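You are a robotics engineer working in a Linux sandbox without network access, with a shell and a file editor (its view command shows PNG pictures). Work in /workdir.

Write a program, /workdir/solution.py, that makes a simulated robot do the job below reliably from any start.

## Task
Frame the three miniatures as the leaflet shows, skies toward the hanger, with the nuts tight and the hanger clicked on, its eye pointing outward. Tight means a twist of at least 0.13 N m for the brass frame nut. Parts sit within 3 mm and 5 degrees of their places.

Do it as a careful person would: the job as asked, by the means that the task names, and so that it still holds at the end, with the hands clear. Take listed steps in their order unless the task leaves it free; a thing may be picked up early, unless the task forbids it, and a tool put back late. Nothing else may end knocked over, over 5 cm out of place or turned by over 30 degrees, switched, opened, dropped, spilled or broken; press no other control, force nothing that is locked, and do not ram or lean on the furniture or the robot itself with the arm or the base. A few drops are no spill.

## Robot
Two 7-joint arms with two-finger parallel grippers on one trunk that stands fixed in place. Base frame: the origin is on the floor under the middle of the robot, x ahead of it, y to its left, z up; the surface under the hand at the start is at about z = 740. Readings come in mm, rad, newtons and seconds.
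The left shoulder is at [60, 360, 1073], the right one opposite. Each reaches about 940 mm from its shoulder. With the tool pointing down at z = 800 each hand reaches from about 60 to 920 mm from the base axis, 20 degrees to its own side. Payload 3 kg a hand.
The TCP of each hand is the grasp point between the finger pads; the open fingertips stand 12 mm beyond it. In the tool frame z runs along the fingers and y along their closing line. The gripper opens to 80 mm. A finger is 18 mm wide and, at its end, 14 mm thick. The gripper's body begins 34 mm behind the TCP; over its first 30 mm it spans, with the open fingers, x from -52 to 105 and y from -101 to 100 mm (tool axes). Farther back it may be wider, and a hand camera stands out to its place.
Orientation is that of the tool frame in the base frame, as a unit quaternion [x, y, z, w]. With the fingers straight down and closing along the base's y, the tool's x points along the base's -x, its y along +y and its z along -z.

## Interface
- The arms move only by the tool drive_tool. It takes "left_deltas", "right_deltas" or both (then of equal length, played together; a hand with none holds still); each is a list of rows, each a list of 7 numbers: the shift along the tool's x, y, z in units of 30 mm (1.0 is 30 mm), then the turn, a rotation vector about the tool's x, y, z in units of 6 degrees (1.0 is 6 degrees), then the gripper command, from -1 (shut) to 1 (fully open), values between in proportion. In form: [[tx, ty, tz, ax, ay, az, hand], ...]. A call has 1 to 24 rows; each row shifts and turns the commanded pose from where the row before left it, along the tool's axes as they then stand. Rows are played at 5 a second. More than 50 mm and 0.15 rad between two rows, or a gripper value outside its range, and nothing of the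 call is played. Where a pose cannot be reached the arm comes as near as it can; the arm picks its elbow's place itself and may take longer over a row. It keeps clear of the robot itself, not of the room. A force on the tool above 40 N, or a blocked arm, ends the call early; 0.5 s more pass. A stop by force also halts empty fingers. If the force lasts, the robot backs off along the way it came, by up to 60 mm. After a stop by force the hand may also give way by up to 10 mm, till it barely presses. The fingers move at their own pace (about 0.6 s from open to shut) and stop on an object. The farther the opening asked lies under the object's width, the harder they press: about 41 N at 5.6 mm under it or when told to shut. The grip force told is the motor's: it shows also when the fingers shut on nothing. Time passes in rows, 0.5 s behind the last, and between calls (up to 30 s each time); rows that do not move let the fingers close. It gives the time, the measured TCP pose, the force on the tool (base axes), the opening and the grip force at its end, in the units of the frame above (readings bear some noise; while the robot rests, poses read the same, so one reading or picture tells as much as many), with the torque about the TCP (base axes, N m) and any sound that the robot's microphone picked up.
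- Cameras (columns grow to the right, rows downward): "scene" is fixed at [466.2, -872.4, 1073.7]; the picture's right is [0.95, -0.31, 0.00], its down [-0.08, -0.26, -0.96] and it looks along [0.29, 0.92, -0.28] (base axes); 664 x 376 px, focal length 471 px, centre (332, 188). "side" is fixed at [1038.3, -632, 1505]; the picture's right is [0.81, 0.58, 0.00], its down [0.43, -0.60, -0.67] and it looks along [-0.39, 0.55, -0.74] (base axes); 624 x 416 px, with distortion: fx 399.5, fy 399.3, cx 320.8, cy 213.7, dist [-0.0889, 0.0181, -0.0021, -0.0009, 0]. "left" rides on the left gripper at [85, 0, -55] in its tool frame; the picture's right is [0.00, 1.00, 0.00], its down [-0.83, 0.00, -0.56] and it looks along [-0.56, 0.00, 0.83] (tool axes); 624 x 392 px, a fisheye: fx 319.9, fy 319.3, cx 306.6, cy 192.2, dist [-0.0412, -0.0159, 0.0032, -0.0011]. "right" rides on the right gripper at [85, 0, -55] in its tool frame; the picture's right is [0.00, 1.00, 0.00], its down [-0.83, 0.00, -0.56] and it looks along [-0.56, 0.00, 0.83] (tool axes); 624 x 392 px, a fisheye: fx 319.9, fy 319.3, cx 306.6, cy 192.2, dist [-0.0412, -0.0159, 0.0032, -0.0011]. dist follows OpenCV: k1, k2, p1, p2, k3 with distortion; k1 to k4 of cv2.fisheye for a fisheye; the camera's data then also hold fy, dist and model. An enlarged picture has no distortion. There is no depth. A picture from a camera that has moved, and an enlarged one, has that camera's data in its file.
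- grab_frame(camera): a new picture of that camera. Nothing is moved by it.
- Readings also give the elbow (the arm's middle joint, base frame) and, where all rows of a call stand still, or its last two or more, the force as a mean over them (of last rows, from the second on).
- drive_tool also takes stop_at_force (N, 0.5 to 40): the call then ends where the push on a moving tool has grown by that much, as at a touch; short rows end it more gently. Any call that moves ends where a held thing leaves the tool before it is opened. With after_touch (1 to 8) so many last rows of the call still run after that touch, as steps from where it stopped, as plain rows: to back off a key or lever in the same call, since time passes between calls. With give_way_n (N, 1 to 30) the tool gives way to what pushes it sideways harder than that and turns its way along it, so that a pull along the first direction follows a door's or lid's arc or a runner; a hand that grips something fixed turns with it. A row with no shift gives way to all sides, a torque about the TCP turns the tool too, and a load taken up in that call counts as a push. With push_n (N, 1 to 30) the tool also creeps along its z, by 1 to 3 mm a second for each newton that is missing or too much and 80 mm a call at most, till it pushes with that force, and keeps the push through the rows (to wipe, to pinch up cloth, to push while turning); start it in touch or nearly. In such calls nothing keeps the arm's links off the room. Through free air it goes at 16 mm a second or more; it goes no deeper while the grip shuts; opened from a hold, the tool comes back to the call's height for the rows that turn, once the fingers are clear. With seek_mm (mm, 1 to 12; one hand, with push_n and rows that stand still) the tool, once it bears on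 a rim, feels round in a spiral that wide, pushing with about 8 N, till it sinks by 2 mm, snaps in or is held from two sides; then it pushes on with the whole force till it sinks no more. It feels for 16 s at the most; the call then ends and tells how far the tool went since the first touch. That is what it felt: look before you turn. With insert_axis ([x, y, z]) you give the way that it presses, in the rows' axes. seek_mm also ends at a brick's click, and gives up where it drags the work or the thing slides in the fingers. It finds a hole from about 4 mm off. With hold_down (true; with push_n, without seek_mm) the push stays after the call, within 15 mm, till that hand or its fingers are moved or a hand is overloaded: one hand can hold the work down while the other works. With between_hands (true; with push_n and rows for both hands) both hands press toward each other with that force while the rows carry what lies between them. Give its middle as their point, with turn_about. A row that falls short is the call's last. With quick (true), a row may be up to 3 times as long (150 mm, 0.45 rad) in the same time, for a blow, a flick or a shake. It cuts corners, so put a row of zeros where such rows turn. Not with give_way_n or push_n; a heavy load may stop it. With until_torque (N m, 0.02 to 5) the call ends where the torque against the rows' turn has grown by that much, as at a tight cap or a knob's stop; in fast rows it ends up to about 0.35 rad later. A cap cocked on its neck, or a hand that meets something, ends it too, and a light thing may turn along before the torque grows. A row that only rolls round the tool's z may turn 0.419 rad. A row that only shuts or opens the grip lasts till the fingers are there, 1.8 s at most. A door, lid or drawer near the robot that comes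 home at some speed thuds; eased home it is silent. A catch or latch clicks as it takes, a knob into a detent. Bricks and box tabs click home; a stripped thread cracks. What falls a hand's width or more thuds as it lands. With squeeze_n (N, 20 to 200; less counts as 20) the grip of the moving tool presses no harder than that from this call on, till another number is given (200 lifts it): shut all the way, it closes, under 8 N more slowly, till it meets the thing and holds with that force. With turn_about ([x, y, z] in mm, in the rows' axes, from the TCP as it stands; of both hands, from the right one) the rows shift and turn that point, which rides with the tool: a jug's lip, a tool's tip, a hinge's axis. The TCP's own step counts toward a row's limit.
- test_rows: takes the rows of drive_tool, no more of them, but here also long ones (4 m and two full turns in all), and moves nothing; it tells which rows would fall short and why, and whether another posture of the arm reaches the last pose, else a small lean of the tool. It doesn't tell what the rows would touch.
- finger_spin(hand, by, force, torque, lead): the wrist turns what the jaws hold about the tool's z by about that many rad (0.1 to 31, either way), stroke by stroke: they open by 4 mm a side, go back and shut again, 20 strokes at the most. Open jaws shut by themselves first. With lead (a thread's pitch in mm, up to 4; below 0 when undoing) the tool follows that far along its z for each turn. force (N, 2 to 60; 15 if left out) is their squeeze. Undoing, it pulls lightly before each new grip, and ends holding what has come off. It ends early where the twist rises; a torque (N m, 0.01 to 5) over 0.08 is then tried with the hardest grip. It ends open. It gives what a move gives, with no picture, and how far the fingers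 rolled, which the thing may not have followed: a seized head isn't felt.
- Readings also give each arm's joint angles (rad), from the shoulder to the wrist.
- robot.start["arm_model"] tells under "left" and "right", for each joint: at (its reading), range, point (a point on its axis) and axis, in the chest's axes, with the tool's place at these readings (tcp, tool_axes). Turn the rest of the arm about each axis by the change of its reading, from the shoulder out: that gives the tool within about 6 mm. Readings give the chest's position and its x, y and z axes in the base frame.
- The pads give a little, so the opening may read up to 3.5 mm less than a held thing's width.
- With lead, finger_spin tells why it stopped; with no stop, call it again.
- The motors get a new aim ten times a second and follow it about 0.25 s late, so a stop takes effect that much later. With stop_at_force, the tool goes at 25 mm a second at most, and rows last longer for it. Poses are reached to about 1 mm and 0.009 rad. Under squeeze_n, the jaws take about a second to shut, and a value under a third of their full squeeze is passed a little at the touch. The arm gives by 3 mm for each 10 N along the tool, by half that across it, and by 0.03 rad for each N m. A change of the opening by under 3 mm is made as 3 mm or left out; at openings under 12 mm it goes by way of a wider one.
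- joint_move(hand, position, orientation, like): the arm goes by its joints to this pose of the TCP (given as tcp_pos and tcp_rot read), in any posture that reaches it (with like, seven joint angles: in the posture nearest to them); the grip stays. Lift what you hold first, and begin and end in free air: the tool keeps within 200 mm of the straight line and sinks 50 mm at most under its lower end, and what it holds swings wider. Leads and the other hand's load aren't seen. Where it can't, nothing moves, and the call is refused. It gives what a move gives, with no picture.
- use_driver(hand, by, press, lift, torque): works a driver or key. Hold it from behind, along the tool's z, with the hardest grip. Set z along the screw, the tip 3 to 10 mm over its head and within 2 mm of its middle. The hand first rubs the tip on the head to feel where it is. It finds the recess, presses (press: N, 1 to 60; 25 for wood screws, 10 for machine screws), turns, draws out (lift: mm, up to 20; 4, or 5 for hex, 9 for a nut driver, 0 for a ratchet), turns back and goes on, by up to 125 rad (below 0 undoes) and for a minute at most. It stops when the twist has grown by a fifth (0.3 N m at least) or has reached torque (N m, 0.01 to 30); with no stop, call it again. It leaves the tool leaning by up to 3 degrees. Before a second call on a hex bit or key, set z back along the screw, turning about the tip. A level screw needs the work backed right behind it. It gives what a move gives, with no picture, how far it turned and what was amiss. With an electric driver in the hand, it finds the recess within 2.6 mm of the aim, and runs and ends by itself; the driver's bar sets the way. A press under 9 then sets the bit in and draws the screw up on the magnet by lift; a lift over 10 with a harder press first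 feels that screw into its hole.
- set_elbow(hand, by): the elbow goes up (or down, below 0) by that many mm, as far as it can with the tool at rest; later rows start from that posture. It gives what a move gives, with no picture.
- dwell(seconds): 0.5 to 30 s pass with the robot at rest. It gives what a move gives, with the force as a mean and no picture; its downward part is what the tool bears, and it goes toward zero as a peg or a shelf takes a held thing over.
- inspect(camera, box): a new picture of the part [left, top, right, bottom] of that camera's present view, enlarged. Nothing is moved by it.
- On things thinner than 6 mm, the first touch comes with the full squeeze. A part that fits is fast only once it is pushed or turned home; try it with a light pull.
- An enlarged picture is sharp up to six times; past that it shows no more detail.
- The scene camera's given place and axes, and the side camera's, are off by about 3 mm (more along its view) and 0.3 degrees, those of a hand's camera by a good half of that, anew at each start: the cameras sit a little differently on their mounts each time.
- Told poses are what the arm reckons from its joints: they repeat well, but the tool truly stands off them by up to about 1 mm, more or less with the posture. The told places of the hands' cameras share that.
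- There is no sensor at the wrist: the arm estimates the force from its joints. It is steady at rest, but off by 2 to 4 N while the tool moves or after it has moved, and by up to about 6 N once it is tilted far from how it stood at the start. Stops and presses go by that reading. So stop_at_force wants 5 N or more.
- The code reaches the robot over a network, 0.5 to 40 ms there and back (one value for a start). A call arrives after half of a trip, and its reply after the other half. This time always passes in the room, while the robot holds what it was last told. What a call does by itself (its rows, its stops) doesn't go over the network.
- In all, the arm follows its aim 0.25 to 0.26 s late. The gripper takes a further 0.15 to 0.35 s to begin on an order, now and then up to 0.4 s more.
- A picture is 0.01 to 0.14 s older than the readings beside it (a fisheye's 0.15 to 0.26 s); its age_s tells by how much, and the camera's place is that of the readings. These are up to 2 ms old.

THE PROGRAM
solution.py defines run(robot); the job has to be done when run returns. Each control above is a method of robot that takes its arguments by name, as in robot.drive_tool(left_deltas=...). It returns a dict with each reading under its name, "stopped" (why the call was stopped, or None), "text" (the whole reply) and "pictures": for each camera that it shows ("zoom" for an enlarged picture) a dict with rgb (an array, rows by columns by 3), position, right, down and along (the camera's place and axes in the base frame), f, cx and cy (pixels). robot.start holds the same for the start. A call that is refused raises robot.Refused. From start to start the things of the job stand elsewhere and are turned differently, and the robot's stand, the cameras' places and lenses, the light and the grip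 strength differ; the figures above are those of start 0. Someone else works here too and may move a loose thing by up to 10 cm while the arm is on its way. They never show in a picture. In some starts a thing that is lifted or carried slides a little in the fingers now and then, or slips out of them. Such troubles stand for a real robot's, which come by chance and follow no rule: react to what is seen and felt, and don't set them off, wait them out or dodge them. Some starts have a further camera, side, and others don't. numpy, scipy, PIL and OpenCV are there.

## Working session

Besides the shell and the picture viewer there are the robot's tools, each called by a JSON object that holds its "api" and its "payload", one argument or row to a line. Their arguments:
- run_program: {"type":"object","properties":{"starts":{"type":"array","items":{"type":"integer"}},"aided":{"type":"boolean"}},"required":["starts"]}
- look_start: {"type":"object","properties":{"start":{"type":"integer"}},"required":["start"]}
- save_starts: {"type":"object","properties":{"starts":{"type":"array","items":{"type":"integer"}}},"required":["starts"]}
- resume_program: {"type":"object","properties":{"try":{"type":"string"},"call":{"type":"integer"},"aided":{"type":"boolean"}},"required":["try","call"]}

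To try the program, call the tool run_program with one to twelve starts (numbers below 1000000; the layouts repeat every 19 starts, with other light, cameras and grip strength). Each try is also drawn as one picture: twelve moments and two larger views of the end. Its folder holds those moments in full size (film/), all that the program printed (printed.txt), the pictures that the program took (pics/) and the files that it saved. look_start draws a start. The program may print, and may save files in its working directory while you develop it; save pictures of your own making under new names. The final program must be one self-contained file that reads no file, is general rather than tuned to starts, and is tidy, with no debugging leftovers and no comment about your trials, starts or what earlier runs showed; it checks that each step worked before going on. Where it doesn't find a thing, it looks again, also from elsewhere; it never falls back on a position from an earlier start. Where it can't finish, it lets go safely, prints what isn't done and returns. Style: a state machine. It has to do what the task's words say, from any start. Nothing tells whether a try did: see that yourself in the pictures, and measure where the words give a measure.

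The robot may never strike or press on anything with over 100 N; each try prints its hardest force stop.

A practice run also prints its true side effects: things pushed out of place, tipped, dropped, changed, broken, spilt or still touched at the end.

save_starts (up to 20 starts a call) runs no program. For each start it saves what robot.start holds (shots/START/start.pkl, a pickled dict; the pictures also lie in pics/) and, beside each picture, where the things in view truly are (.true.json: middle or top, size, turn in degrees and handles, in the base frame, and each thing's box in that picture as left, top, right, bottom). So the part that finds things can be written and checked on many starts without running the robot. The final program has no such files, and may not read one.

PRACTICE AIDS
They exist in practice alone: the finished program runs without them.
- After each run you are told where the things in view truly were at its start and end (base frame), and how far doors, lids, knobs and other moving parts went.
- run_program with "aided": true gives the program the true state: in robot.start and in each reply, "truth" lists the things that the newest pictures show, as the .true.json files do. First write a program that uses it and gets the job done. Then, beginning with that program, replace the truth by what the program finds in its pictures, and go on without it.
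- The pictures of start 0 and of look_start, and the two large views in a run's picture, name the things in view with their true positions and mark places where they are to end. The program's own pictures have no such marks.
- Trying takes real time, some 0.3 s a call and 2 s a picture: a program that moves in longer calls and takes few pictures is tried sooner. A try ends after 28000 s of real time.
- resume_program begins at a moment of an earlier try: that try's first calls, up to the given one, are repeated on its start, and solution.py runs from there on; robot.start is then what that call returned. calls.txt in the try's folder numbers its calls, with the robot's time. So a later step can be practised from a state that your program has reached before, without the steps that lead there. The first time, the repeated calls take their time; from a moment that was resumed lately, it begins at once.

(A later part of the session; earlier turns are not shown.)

{"api": "run_program", "payload": {
  "starts": [15,34,53,72],
  "aided": true
}}

```text
start 15: the program ran to its end; ended at 614 s after 308 calls; force stops 1, the hardest at 40 N; side effects: none; picture: runs/007_start15/film.png
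truly, at the start (base frame, mm): frame back middle [690.0, 0.0, 763.0], turned -90.0 degrees; pink dawn miniature middle [615.0, 310.0, 754.0], turned -90.0 degrees; cream spacer middle [503.0, 398.0, 754.0], turned -90.0 degrees; clear pane middle [727.0, 398.0, 753.0], turned -90.0 degrees; blue noon miniature middle [615.0, 222.0, 754.0], turned -90.0 degrees; cream spacer middle [504.0, 301.0, 754.0], turned -89.0 degrees; clear pane middle [727.0, 305.0, 753.0], turned -87.0 degrees; orange dusk miniature middle [617.0, 391.0, 754.0], turned -91.0 degrees; cream spacer middle [503.0, 222.0, 754.0], turned -90.0 degrees; clear pane middle [727.0, 222.0, 753.0], turned -90.0 degrees; short frame bar middle [836.0, -261.0, 748.0], turned -86.0 degrees; short frame bar middle [515.0, -442.0, 748.0], turned -77.0 degrees; short frame bar middle [685.0, -309.0, 748.0], turned -90.0 degrees; short frame bar middle [790.0, -374.0, 748.0], turned -96.0 degrees; long frame rail middle [467.0, -1.0, 745.0], turned -84.0 degrees; long frame rail middle [560.0, 41.0, 745.0], turned 93.0 degrees
truly, at the end (base frame, mm): frame back middle [680.0, 0.0, 763.0], turned -92.0 degrees; pink dawn miniature middle [669.0, 76.0, 754.0], turned -92.0 degrees; cream spacer middle [669.0, 77.0, 759.0], turned -92.0 degrees; clear pane middle [665.0, 77.0, 764.0], turned -93.0 degrees; blue noon miniature middle [666.0, 0.0, 754.0], turned -92.0 degrees; cream spacer middle [665.0, -1.0, 759.0], turned -92.0 degrees; clear pane middle [665.0, -1.0, 762.0], turned -92.0 degrees; orange dusk miniature middle [662.0, -76.0, 754.0], turned -92.0 degrees; cream spacer middle [663.0, -76.0, 759.0], turned -92.0 degrees; clear pane middle [663.0, -75.0, 762.0], turned -92.0 degrees;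 short frame bar middle [670.0, 115.0, 766.0], turned -93.0 degrees; short frame bar middle [666.0, 36.0, 765.0], turned -92.0 degrees; short frame bar middle [671.0, -38.0, 770.0], turned -94.0 degrees; short frame bar middle [683.0, -114.0, 772.0], turned -89.0 degrees; long frame rail middle [489.0, -1.0, 745.0], turned -84.0 degrees; long frame rail middle [627.0, -3.0, 783.0], turned 92.0 degrees

  settle 1 [-0.11  0.05  0.15] 0.1
 hover t 514.5 [726.6  -1.  801.5] yaw 87.0 F [-1.1  1.6  0.7] T [-0.24, -0.1, 0.02] gap 0.0 31.5 
 lowered t 518.7 [725.9  -1.7 776.5] yaw 87.0 F [-3.2 -1.4  4.1] T [-0.06, -0.08, 0.13] gap 0.0 31.6 
  above goal [-0.81 -0.65  0.15]
 open t 520.5 [725.8  -1.8 776.4] yaw 87.0 F [-0.6  0.3  0.5] T [-0.14, -0.09, 0.04] gap 35.9 0.1 
== 14 rail
 part [ 0.06  0.96 -1.21] 0.981203007518797
SHORT right [559.04  41.01 772.29] stops so far: 1, the hardest at 40 N | stopped in row 5 (right hand): the force on the tool passed its limit at 40 N (the readings are from after the stop); the commanded pose is now the measured one
 down t 528.5 [559.3  40.7 754.2] yaw 93.1 F [-0.5 -0.8  0.4] T [0.13, -0.01, 0.13] gap 38.2 0.1 stops so far: 1, the hardest at 40 N | stopped in row 7 (right hand): the force on the tool changed by as much as was asked; the commanded pose now lies on the row's line, as far along as the tool got
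 shut t 530.5 [559.4  40.7 754.2] yaw 93.1 F [-0.6 -0.2  0.4] T [0.09, -0.05, 0.1] gap 29.6 25.0 stops so far: 1, the hardest at 40 N
 lift t 531.8 [559.5  40.  803.9] yaw 93.1 F [ 1.2 -0.7  1.7] T [0.01, 0.14, -0.02] gap 29.6 24.5 stops so far: 1, the hardest at 40 N
 over t 533.3 [624.3  -0.1 820.8] yaw 89.8 F [-1.6 -1.8 -1.1] T [0.09, -0.07, 0.1] gap 29.6 24.0 stops so far: 1, the hardest at 40 N
 held [-0.76  0.82  0.81] [-0.08 -0.27  0.05] 0.94 [0.06 0.08 0.07 0.7  0.06 0.02]
 frame [0. 0. 0.] [0. 0. 0.] 0.0 [3.  3.  2.  0.3 0.3 1. ]
  settle 5 [-0.9   0.31  0.1 ] -0.05
 hover t 543.8 [624.    0.8 802.1] yaw 89.5 F [ 0.5  1.6 -0.1] T [-0.21, -0.02, 0.13] gap 29.6 24.6 stops so far: 1, the hardest at 40 N
 lowered t 545.6 [624.8   1.  798.3] yaw 89.5 F [0.1 0.5 0.2] T [-0.1, 0.0, 0.11] gap 29.6 24.6 stops so far: 1, the hardest at 40 N | stopped in row 6 (right hand): the force on the tool changed by as much as was asked; the commanded pose now lies on the row's line, as far along as the tool got
  above goal [-0.1   0.51 21.3 ]
 seek t 559.9 [627.4  -3.7 792. ] yaw 91.9 F [-1.2  0.9  1.1] T [-0.01, -0.14, 0.11] gap 29.6 24.1 the right tool went since the first touch: [2.6, -4.6, -6.3] | stops so far: 1, the hardest at 40 N | stopped in row 2 (right hand): it sank and bears again, or is held from two sides; the commanded pose is now the measured one
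  above goal [ 2.5  -4.19 15.  ]
 open t 561.0 [627.3  -3.7 791.9] yaw 91.9 F [-1.3  0.2  0.1] T [-0.01, -0.14, 0.1] gap 36.7 0.1 stops so far: 1, the hardest at 40 N

start 34: the program ran to its end; ended at 634 s after 312 calls; force stops 2, the hardest at 45 N; side effects: none; picture: runs/007_start34/film.png
truly, at the start (base frame, mm): frame back middle [690.0, 0.0, 763.0], turned -90.0 degrees; pink dawn miniature middle [615.0, 310.0, 754.0], turned -90.0 degrees; cream spacer middle [503.0, 398.0, 754.0], turned -90.0 degrees; clear pane middle [727.0, 398.0, 753.0], turned -90.0 degrees; blue noon miniature middle [615.0, 222.0, 754.0], turned -90.0 degrees; cream spacer middle [504.0, 301.0, 754.0], turned -89.0 degrees; clear pane middle [727.0, 305.0, 753.0], turned -87.0 degrees; orange dusk miniature middle [617.0, 391.0, 754.0], turned -91.0 degrees; cream spacer middle [503.0, 222.0, 754.0], turned -90.0 degrees; clear pane middle [727.0, 222.0, 753.0], turned -90.0 degrees; short frame bar middle [836.0, -262.0, 748.0], turned -86.0 degrees; short frame bar middle [515.0, -442.0, 748.0], turned -77.0 degrees; short frame bar middle [685.0, -309.0, 748.0], turned -90.0 degrees; short frame bar middle [790.0, -374.0, 748.0], turned -96.0 degrees; long frame rail middle [467.0, -1.0, 745.0], turned -84.0 degrees; long frame rail middle [560.0, 41.0, 745.0], turned 93.0 degrees
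truly, at the end (base frame, mm): frame back middle [696.0, 21.0, 763.0], turned -89.0 degrees; pink dawn miniature middle [679.0, 96.0, 754.0], turned -89.0 degrees; cream spacer middle [679.0, 96.0, 759.0], turned -88.0 degrees; clear pane middle [680.0, 91.0, 764.0], turned -89.0 degrees; blue noon miniature middle [681.0, 21.0, 754.0], turned -88.0 degrees; cream spacer middle [682.0, -12.0, 766.0], turned -90.0 degrees; clear pane middle [689.0, 11.0, 773.0], turned -88.0 degrees; orange dusk miniature middle [683.0, -56.0, 754.0], turned -88.0 degrees; cream spacer middle [683.0, -55.0, 759.0], turned -89.0 degrees; clear pane middle [677.0, -69.0, 765.0], turned -90.0 degrees; short frame bar middle [680.0, 121.0, 772.0], turned -93.0 degrees; short frame bar middle [677.0, 40.0, 765.0], turned -88.0 degrees; short frame bar middle [679.0, -28.0, 775.0], turned -90.0 degrees; short frame bar middle [678.0, -149.0, 750.0], turned 90.0 degrees; long frame rail middle [725.0, 2.0, 789.0], turned -90.0 degrees; long frame rail middle [566.0, 8.0, 746.0], turned 93.0 degrees
] yaw 91.1 F [-0.1  0.2  1. ] T [-0.12, -0.05, -0.11] gap 29.4 32.9 stops so far: 2, the hardest at 45 N | stopped in row 5 (right hand): the force on the tool changed by as much as was asked; the commanded pose now lies on the row's line, as far along as the tool got
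  above goal [ 0.36 -0.01 23.45]
 seek t 545.0 [725.8   2.9 796. ] yaw 90.3 F [ 1.4 -4.5  5.9] T [0.27, 0.28, 0.1] gap 29.4 32.9 the right tool went since the first touch: [-2.9, 0.4, -0.3] | stops so far: 2, the hardest at 45 N
  above goal [-2.54  0.49 22.95]
 open t 546.7 [725.7   2.9 796. ] yaw 90.3 F [ 1.7 -3.2  0.4] T [0.29, 0.3, 0.02] gap 36.3 0.0 stops so far: 2, the hardest at 45 N
== 14 rail
 part [ 1.17 -0.65 -1.03] 0.9888475836431226
 down t 554.0 [559.8  39.9 754.4] yaw 94.3 F [ 0.3 -1.7  1.6] T [0.11, 0.04, 0.02] gap 37.0 0.1 stops so far: 2, the hardest at 45 N | stopped in row 5 (right hand): the force on the tool changed by as much as was asked; the commanded pose now lies on the row's line, as far along as the tool got
 shut t 555.3 [559.9  39.8 754.4] yaw 94.3 F [ 0.5 -1.4  1.4] T [0.07, 0.02, 0.0] gap 29.4 33.2 stops so far: 2, the hardest at 45 N
 lift t 556.6 [559.   39.8 804.1] yaw 94.3 F [ 0.3 -2.3 -2.8] T [0.29, 0.12, -0.02] gap 29.4 33.0 stops so far: 2, the hardest at 45 N
 over t 558.1 [623.7  -0.3 820.8] yaw 89.8 F [ 0.4 -0.4 -0.3] T [-0.11, 0.02, -0.07] gap 29.4 33.3 stops so far: 2, the hardest at 45 N
 held [-0.52 -0.87  0.6 ] [-0.08 -0.05  0.2 ] 0.95 [0.07 0.09 0.11 0.74 0.1  0.03]
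 frame [0. 0. 0.] [0. 0. 0.] 0.0 [3.  3.  2.  0.3 0.3 1. ]
  settle 0 [-0.08  0.01  0.18] 0.07
 hover t 560.4 [623.2  -1.8 802.4] yaw 90.8 F [-0.2 -1.9  1.6] T [0.09, -0.07, -0.07] gap 29.4 33.2 stops so far: 2, the hardest at 45 N
 lowered t 562.4 [623.1  -1.6 798.3] yaw 90.6 F [ 1.5 -1.4  0. ] T [0.17, 0.05, -0.08] gap 29.4 32.3 stops so far: 2, the hardest at 45 N | stopped in row 7 (right hand): the force on the tool changed by as much as was asked; the commanded pose now lies on the row's line, as far along as the tool got
  above goal [-0.18  0.21 21.08]
 seek t 579.5 [623.5   1.4 798.1] yaw 90.4 F [-0.6 -2.6  3.9] T [0.29, 0.1, 0.01] gap 29.4 32.6 the right tool went since the first touch: [-0.2, 3.0, -0.3] | stops so far: 2, the hardest at 45 N
  above goal [ 0.22  3.21 20.88]
 open t 581.0 [623.5   1.3 798.1] yaw 90.4 F [-0.2 -2.1 -0.4] T [0.31, 0.13, 0.0] gap 36.3 0.1 stops so far: 2, the hardest at 45 N
SHORT right [ 655. -230.  810.] stops so far: 2, the hardest at 45 N

start 53: the program ran to its end; ended at 627 s after 301 calls; force stops 0; side effects: none; picture: runs/007_start53/film.png
truly, at the start (base frame, mm): frame back middle [690.0, 0.0, 763.0], turned -90.0 degrees; pink dawn miniature middle [615.0, 310.0, 754.0], turned -90.0 degrees; cream spacer middle [503.0, 398.0, 754.0], turned -90.0 degrees; clear pane middle [727.0, 398.0, 753.0], turned -90.0 degrees; blue noon miniature middle [615.0, 222.0, 754.0], turned -90.0 degrees; cream spacer middle [504.0, 301.0, 754.0], turned -89.0 degrees; clear pane middle [727.0, 305.0, 753.0], turned -87.0 degrees; orange dusk miniature middle [617.0, 391.0, 754.0], turned -91.0 degrees; cream spacer middle [503.0, 222.0, 754.0], turned -90.0 degrees; clear pane middle [727.0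, 222.0, 753.0], turned -90.0 degrees; short frame bar middle [836.0, -262.0, 748.0], turned -86.0 degrees; short frame bar middle [515.0, -442.0, 748.0], turned -77.0 degrees; short frame bar middle [685.0, -309.0, 748.0], turned -90.0 degrees; short frame bar middle [790.0, -374.0, 748.0], turned -96.0 degrees; long frame rail middle [467.0, -1.0, 745.0], turned -84.0 degrees; long frame rail middle [560.0, 41.0, 745.0], turned 93.0 degrees
truly, at the end (base frame, mm): frame back middle [678.0, -6.0, 763.0], turned -90.0 degrees; pink dawn miniature middle [664.0, 69.0, 754.0], turned -90.0 degrees; cream spacer middle [664.0, 70.0, 759.0], turned -90.0 degrees; clear pane middle [663.0, 70.0, 762.0], turned -90.0 degrees; blue noon miniature middle [663.0, -7.0, 754.0], turned -90.0 degrees; cream spacer middle [663.0, -7.0, 759.0], turned -90.0 degrees; clear pane middle [674.0, -6.0, 764.0], turned -88.0 degrees; orange dusk miniature middle [662.0, -82.0, 754.0], turned -90.0 degrees; cream spacer middle [663.0, -83.0, 759.0], turned -90.0 degrees; clear pane middle [673.0, -70.0, 764.0], turned -98.0 degrees; short frame bar middle [670.0, 121.0, 772.0], turned -91.0 degrees; short frame bar middle [676.0, 39.0, 772.0], turned -89.0 degrees; short frame bar middle [676.0, -30.0, 774.0], turned -90.0 degrees; short frame bar middle [674.0, -112.0, 771.0], turned -90.0 degrees; long frame rail middle [730.0, 1.0, 787.0], turned -91.0 degrees; long frame rail middle [624.0, 2.0, 786.0], turned 91.0 degrees
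 32.1 
 over t 516.3 [725.7  -0.4 820.8] yaw 90.3 F [-0.2  1.1  0.4] T [-0.16, 0.09, 0.15] gap 29.4 31.6 
 held [-0.69 -1.06  0.58] [-0.17 -0.15  0.04] 0.91 [0.09 0.09 0.1  0.78 0.09 0.02]
 frame [0.9  2.12 1.72] [0.12 0.18 0.05] 0.39 [0.18 0.65 0.22 0.28 0.27 0.31]
  settle 0 [-0.07 -0.23 -0.09] -0.03
 hover t 518.2 [725.9   2.5 801.9] yaw 89.8 F [-0.2  0.   3.2] T [-0.16, 0.03, -0.03] gap 29.4 32.0 
 lowered t 520.2 [725.9   2.7 796.8] yaw 89.8 F [-0.4 -0.6  2.8] T [0.05, -0.01, 0.03] gap 29.4 31.7 stopped in row 7 (right hand): the force on the tool changed by as much as was asked; the commanded pose now lies on the row's line, as far along as the tool got
  above goal [-0.07 -0.03 19.81]
 seek t 537.4 [723.6   2.9 796.5] yaw 89.1 F [-0.9 -3.4  7.4] T [0.28, 0.05, 0.02] gap 29.4 31.7 the right tool went since the first touch: [-2.2, 0.0, -0.2]
  above goal [-2.37  0.17 19.51]
 open t 538.9 [723.8   2.6 796.4] yaw 89.1 F [ 0.6 -3.3  1.2] T [0.39, 0.19, -0.03] gap 36.4 0.1 
== 14 rail
 part [ 0.85 -1.54 -0.53] 0.9739776951672863
 down t 546.1 [559.6  40.2 754.9] yaw 93.9 F [-3.7 -0.4  3.1] T [-0.05, -0.25, -0.08] gap 37.3 0.0 stopped in row 5 (right hand): the force on the tool changed by as much as was asked; the commanded pose now lies on the row's line, as far along as the tool got
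 shut t 547.4 [559.7  40.1 754.9] yaw 93.8 F [-2.9  0.   1.3] T [-0.12, -0.28, -0.14] gap 29.4 31.6 
 lift t 548.7 [559.3  40.4 805.1] yaw 93.9 F [-1.1  0.3  0.1] T [0.08, -0.03, 0.05] gap 29.4 32.1 
 over t 550.2 [623.8  -0.  820.8] yaw 90.2 F [-0.7 -0.6 -0.9] T [-0.19, 0.04, -0.03] gap 29.4 32.0 
 held [-0.89 -1.15  0.05] [0.14 0.08 0.08] 0.9 [0.09 0.09 0.1  0.77 0.09 0.02]
 frame [0. 0. 0.] [0. 0. 0.] 0.0 [3.  3.  2.  0.3 0.3 1. ]
  settle 1 [ 0.01  0.24 -0.36] -0.22
 hover t 553.9 [622.9  -0.6 802.4] yaw 90.2 F [-0.1  0.1  0.5] T [-0.03, 0.22, 0.09] gap 29.4 31.7 
 lowered t 555.7 [623.2  -0.4 798.7] yaw 90.2 F [0.6 0.4 0.3] T [-0.09, 0.14, 0.06] gap 29.4 31.5 stopped in row 6 (right hand): the force on the tool changed by as much as was asked; the commanded pose now lies on the row's line, as far along as the tool got
  above goal [ 0.31  0.44 20.94]
 seek t 572.6 [622.9   2.  798.4] yaw 91.5 F [-3.6 -2.5  9.2] T [-0.07, -0.04, 0.11] gap 29.4 31.7 the right tool went since the first touch: [-0.4, 2.5, -0.3]
  above goal [ 0.01  2.84 20.64]
 open t 574.3 [622.8   1.9 798.4] yaw 91.5 F [-1.9 -1.5  2.7] T [-0.04, -0.13, 0.11] gap 36.4 0.1 
SHORT right [ 581. -303.  810.]

start 72: the program ran to its end; ended at 644 s after 307 calls; force stops 0; side effects: none; picture: runs/007_start72/film.png
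truly, at the start (base frame, mm): frame back middle [690.0, 0.0, 763.0], turned -90.0 degrees; pink dawn miniature middle [615.0, 310.0, 754.0], turned -90.0 degrees; cream spacer middle [503.0, 398.0, 754.0], turned -90.0 degrees; clear pane middle [727.0, 398.0, 753.0], turned -90.0 degrees; blue noon miniature middle [615.0, 222.0, 754.0], turned -90.0 degrees; cream spacer middle [504.0, 301.0, 754.0], turned -89.0 degrees; clear pane middle [727.0, 305.0, 753.0], turned -87.0 degrees; orange dusk miniature middle [617.0, 391.0, 754.0], turned -91.0 degrees; cream spacer middle [503.0, 222.0, 754.0], turned -90.0 degrees; clear pane middle [727.0, 222.0, 753.0], turned -90.0 degrees; short frame bar middle [836.0, -261.0, 748.0], turned -86.0 degrees; short frame bar middle [515.0, -442.0, 748.0], turned -77.0 degrees; short frame bar middle [685.0, -309.0, 748.0], turned -90.0 degrees; short frame bar middle [790.0, -374.0, 748.0], turned -96.0 degrees; long frame rail middle [467.0, -1.0, 745.0], turned -84.0 degrees; long frame rail middle [560.0, 41.0, 745.0], turned 93.0 degrees
truly, at the end (base frame, mm): frame back middle [694.0, 16.0, 763.0], turned -92.0 degrees; pink dawn miniature middle [683.0, 92.0, 754.0], turned -92.0 degrees; cream spacer middle [683.0, 92.0, 759.0], turned -93.0 degrees; clear pane middle [682.0, 93.0, 762.0], turned -92.0 degrees; blue noon miniature middle [679.0, 15.0, 754.0], turned -92.0 degrees; cream spacer middle [680.0, 16.0, 759.0], turned -92.0 degrees; clear pane middle [679.0, 16.0, 762.0], turned -93.0 degrees; orange dusk miniature middle [676.0, -60.0, 754.0], turned -92.0 degrees; cream spacer middle [676.0, -60.0, 759.0], turned -93.0 degrees; clear pane middle [676.0, -59.0, 762.0], turned -92.0 degrees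; short frame bar middle [675.0, 118.0, 772.0], turned -90.0 degrees; short frame bar middle [675.0, 35.0, 772.0], turned -90.0 degrees; short frame bar middle [675.0, -33.0, 772.0], turned -93.0 degrees; short frame bar middle [674.0, -107.0, 772.0], turned -94.0 degrees; long frame rail middle [723.0, 5.0, 787.0], turned -91.0 degrees; long frame rail middle [583.0, 1.0, 747.0], turned 89.0 degrees
[-0.2, 0.03, 0.1] gap 29.3 28.3 
 lift t 519.2 [468.2  -1.  801.4] yaw 96.0 F [ 0.   0.3 -0.2] T [-0.08, 0.01, -0.04] gap 29.3 28.2 
 over t 521.8 [725.2  -1.2 820.8] yaw 89.8 F [-0.7 -0.2 -0.5] T [-0.05, 0.09, 0.09] gap 29.3 28.3 
 held [-0.34 -1.67  0.22] [-0.02  0.28 -0.08] 0.85 [0.07 0.08 0.11 0.7  0.09 0.02]
 frame [ 2.89  5.87 -2.45] [-0.15  0.09 -2.11] 0.79 [0.16 0.62 0.19 0.27 0.23 0.29]
  settle 2 [0.12 0.05 0.18] 0.09
 hover t 527.0 [727.4   4.2 798.5] yaw 88.1 F [-0.1  0.8  1.7] T [-0.15, 0.15, 0.05] gap 29.3 28.1 
 lowered t 528.8 [727.8   4.4 795.6] yaw 88.1 F [-0.6  1.   0.7] T [-0.29, 0.0, 0.07] gap 29.3 28.2 stopped in row 6 (right hand): the force on the tool changed by as much as was asked; the commanded pose now lies on the row's line, as far along as the tool got
  above goal [ 0.52  0.25 22.28]
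 seek t 545.9 [725.4   4.2 795. ] yaw 88.5 F [-1.6 -3.2  6.5] T [-0.16, 0.03, 0.05] gap 29.3 27.9 the right tool went since the first touch: [-2.3, -0.1, -0.7]
  above goal [-1.88  0.05 21.68]
 open t 547.9 [725.2   4.3 794.9] yaw 88.5 F [-0.2 -0.5  0.7] T [-0.05, 0.06, 0.17] gap 36.4 0.1 
== 14 rail
 part [ 0.09 -1.48 -1.49] 0.9811320754716981
SHORT right [561.48  41.17 772.01] 
 down t 555.1 [561.8  41.1 753.5] yaw 93.4 F [-1.1  0.3  3.5] T [-0.2, 0.04, 0.13] gap 36.7 0.1 
 shut t 556.9 [562.1  40.9 753.5] yaw 93.2 F [-0.4 -0.2  4. ] T [-0.22, 0.19, 0.1] gap 29.3 28.7 
 lift t 558.2 [562.1  41.1 802.5] yaw 93.2 F [-0.1  0.9  0. ] T [-0.2, 0.13, -0.04] gap 29.3 28.6 
 over t 559.7 [624.2  -0.4 821.7] yaw 90.2 F [-0.4  0.2  0.9] T [-0.15, 0.07, 0.03] gap 29.3 28.7 
 held [-0.99 -1.2   2.56] [ 0.04  0.78 -0.51] 0.67 [0.08 0.1  0.12 0.93 0.11 0.03]
 frame [0. 0. 0.] [0. 0. 0.] 0.0 [3.  3.  2.  0.3 0.3 1. ]
  settle 5 [-0.36  0.5   0.96] 0.14
 hover t 570.3 [622.4   1.  800.8] yaw 90.6 F [-0.4  0.2  0.7] T [-0.13, 0.1, 0.02] gap 29.3 28.1 
 lowered t 571.9 [622.7   1.4 797.4] yaw 90.6 F [-0.1  1.1  1.6] T [-0.24, 0.04, 0.07] gap 29.3 28.0 stopped in row 5 (right hand): the force on the tool changed by as much as was asked; the commanded pose now lies on the row's line, as far along as the tool got
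  above goal [-0.06  0.9  22.56]
 seek t 589.0 [619.7   0.7 796.9] yaw 91.1 F [ 0.  -1.6  5.8] T [-0.1, -0.03, -0.07] gap 29.3 28.6 the right tool went since the first touch: [-2.8, -0.6, -0.5]
  above goal [-3.06  0.2  22.06]
 open t 590.6 [619.7   0.5 796.9] yaw 91.3 F [-0.2  0.7  0.8] T [-0.1, 0.04, 0.02] gap 36.4 0.0 
SHORT right [ 581. -303.  810.]
```

```bash
cd /workdir/runs; cut -c1-200 007_start15/printed.txt | head -36
```

```text
[-1.24 -1.36 -0.51] 0.9657916861223733
[ 0.09  1.16 -1.7 ] 0.9716981132075472
pre t 7.8 [ 599.  -400.1  759.3] yaw -0.0 F [-0.1 -1.2 -0.2] T [0.06, 0.09, -0.06] gap 80.0 0.1 
touch t 10.7 [ 599.4 -400.1  752.1] yaw -0.0 F [ 0.1 -1.7 -0.8] T [0.14, -0.01, 0.12] gap 80.0 0.0 stopped in row 12 (right hand): the force on the tool changed by as much as was asked; the commanded 
== 0 miniature
 part [ 0.11  0.06 -0.93] 0.975609756097561
 down t 20.2 [614.7 222.5 763.6] yaw -0.0 F [-0.4  1.7  0.1] T [-0.17, 0.01, -0.02] gap 63.2 0.1 
 shut t 22.4 [614.7 222.5 763.6] yaw -0.0 F [-0.4  1.7  0.1] T [-0.16, 0.01, 0.0] gap 55.0 24.2 
 lift t 23.7 [614.9 222.  813. ] yaw -0.0 F [-1.4  0.2 -0.2] T [0.0, -0.2, -0.14] gap 55.0 24.5 
 over t 26.0 [674.8   0.2 808. ] yaw -0.0 F [0.  1.3 0.4] T [-0.18, 0.07, -0.23] gap 55.0 24.5 
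 held [-0.17 -0.02 -0.06] [-0.12 -0.04  0.07] 0.93 [0.09 0.04 0.07 0.16 0.07 0.08]
 frame [ 0.09 -0.23  1.25] [-0.07 -0.01 -0.16] 0.97 [0.05 0.08 0.08 0.05 0.07 0.03]
  settle 0 [-0.15  0.11  1.05] 0.05
 hover t 28.0 [674.7  -0.1 780.1] yaw -0.0 F [-0.5  0.6  0.9] T [-0.16, -0.13, -0.09] gap 55.0 24.9 
 lowered t 31.0 [674.9   0.1 764.1] yaw -0.0 F [1.4 0.3 1.8] T [-0.09, 0.05, 0.04] gap 55.0 24.4 
  above goal [0.05 0.31 0.05]
 open t 32.4 [675.    0.1 764.1] yaw -0.0 F [0.5 1.  2.5] T [-0.03, 0.06, 0.03] gap 62.0 0.2 
== 1 miniature
 part [-0.27 -0.35 -0.9 ] 0.9939024390243902
 down t 40.5 [614.4 309.8 763.9] yaw -0.0 F [-1.2  0.   0.7] T [0.09, 0.08, -0.27] gap 63.2 0.0 
 shut t 42.5 [614.3 309.8 763.8] yaw -0.0 F [-1.1  0.   0.7] T [0.08, 0.09, -0.25] gap 55.0 24.6 
 lift t 43.9 [614.4 309.5 814.3] yaw -0.0 F [-1.3  0.4 -0.2] T [0.04, -0.41, -0.08] gap 55.0 24.9 
 over t 46.2 [674.2  75.9 808.7] yaw -0.0 F [ 0.7  1.  -0.1] T [0.06, 0.17, 0.0] gap 55.0 24.3 
 held [ 0.3   0.1  -0.13] [-0.13 -0.03 -0.02] 0.96 [0.09 0.04 0.07 0.16 0.07 0.08]
 frame [-0.66  0.13  0.79] [-0.15  0.1  -0.14] 0.96 [0.07 0.07 0.11 0.09 0.09 0.04]
  settle 1 [ 0.05 -0.1   1.87] -0.02
 hover t 49.7 [673.9  76.  780.5] yaw -0.0 F [-0.6  1.1  1. ] T [-0.09, -0.08, -0.15] gap 55.0 24.9 
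 lowered t 52.7 [674.2  76.1 764.4] yaw -0.1 F [ 2.  -0.7  2.3] T [-0.02, 0.06, -0.36] gap 55.0 24.6 
  above goal [0.35 0.   0.77]
 open t 53.9 [674.2  76.3 764.4] yaw -0.1 F [1.6 1.5 5. ] T [-0.01, -0.01, -0.34] gap 62.0 0.6 
== 2 miniature
 part [-0.21 -0.09 -1.12] 0.9695121951219512
 down t 62.0 [616.1 390.7 764. ] yaw -1.3 F [-0.6  0.2  1.3] T [-0.05, -0.03, -0.15] gap 63.2 0.0 
 shut t 63.8 [616.1 390.7 764. ] yaw -1.3 F [-0.6  0.1  1.3] T [-0.04, -0.04, -0.16] gap 55.0 24.5 
 lift t 65.1 [615.6 391.  813.7] yaw -1.3 F [-1.1  1.3 -0.7] T [-0.06, 0.09, -0.14] gap 55.0 24.8 
 over t 68.8 [674.9 -76.1 808.9] yaw 0.1 F [-0.9  2.7  0.1] T [-0.2, -0.29, -0.17] gap 55.0 24.5 
```

```bash
cd /workdir; ls; ls dev src; cat src/a_geometry.py
```

```text
dev
pics
runs
shots
solution.py
src
start0
dev:
base.py
cal.pkl
corr.pkl
e1.py
e2.py
e3.py
e4.py
e5.py
e6.py
fing.pkl
g1.py
g2.py
g3.py
g4.py
g5.py
g6.py
lib0.py
m_left0.png
m_left1.png
m_right0.png
m_right1.png
m_scene0.png
m_scene1.png
m_side0.png
m_side1.png
mk6.sh
mo.py
mont.py
shape0.py
u.py
v.png
v1.png
w.py

src:
a_geometry.py
c_fitting.py
import itertools
from dataclasses import dataclass, field

import cv2
import numpy as np
from scipy.spatial.transform import Rotation


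# ------------------------------------------------------------------ geometry
# A pose is a 4 x 4 matrix. Lengths are in mm, angles in degrees.

def shift(x=0.0, y=0.0, z=0.0):
    pose = np.eye(4)
    pose[:3, 3] = x, y, z
    return pose


def turn(x=0.0, y=0.0, z=0.0):
    """The pose that turns by a rotation vector."""
    pose = np.eye(4)
    pose[:3, :3] = cv2.Rodrigues(np.radians([x, y, z]))[0]
    return pose


def lying(x, y, z, yaw):
    return shift(x, y, z) @ turn(z=yaw)


def inverse(pose):
    return np.linalg.inv(pose)


def moved(pose, points):
    return np.asarray(points, float) @ pose[:3, :3].T + pose[:3, 3]


def rotation_vector(pose):
    return Rotation.from_matrix(pose[:3, :3]).as_rotvec(degrees=True)


def yaw_of(pose):
    return float(np.degrees(np.arctan2(-pose[0, 1], pose[1, 1])))


def lean_of(pose):
    return float(np.degrees(np.arccos(min(1.0, abs(pose[2, 2])))))


def levelled(pose):
    return lying(*pose[:3, 3], yaw_of(pose))


def wrapped(angle, period=360.0):
    return (angle + period / 2) % period - period / 2


def apart(a, b):
    """How far two poses are apart when seen from above."""
    return float(np.hypot(*(a[:2, 3] - b[:2, 3])))


def box(x, y, z):
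    """A box as its two corners; each side is a (low, high) pair or a size about zero."""
    return np.array([s if isinstance(s, tuple) else (-s / 2, s / 2) for s in (x, y, z)], float).T


def corners(solid):
    return np.array(list(itertools.product(*solid.T)))


def outline(points, z):
    """The edges of a closed level polygon."""
    ring = np.array([(x, y, z) for x, y in points], float)
    return list(zip(ring, np.roll(ring, -1, axis=0)))


def rectangle(length, width, z):
    x, y = length / 2, width / 2
    return outline([(x, y), (-x, y), (-x, -y), (x, -y)], z)


def circle(x, y, z, diameter, sides=24):
    angles = np.arange(sides) * 2 * np.pi / sides
    radius = diameter / 2 / np.cos(np.pi / sides)
    return outline(zip(x + radius * np.cos(angles), y + radius * np.sin(angles)), z)


def hidden(points, eye, pose, solids, margin):
    """Which points the boxes at that pose, grown by the margin, hide from the eye."""
    back = inverse(pose)
    points, eye = moved(back, points), moved(back, eye)
    rays = eye - points + 1e-9
    covered = np.zeros(len(points), bool)
    for low, high in solids:
        a, b = (low - margin - points) / rays, (high + margin - points) / rays
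        enter, leave = np.minimum(a, b).max(axis=1), np.maximum(a, b).min(axis=1)
        covered |= (enter < leave) & (leave > 0) & (enter < 1)
    return covered


FINGERS_DOWN = turn(y=180)


def tool_pose(x, y, z, yaw=0.0, tilt=0.0):
    """Fingers down, closing along y at yaw 0; a positive tilt raises the camera's side."""
    return lying(x, y, z, yaw) @ FINGERS_DOWN @ turn(y=tilt)
```

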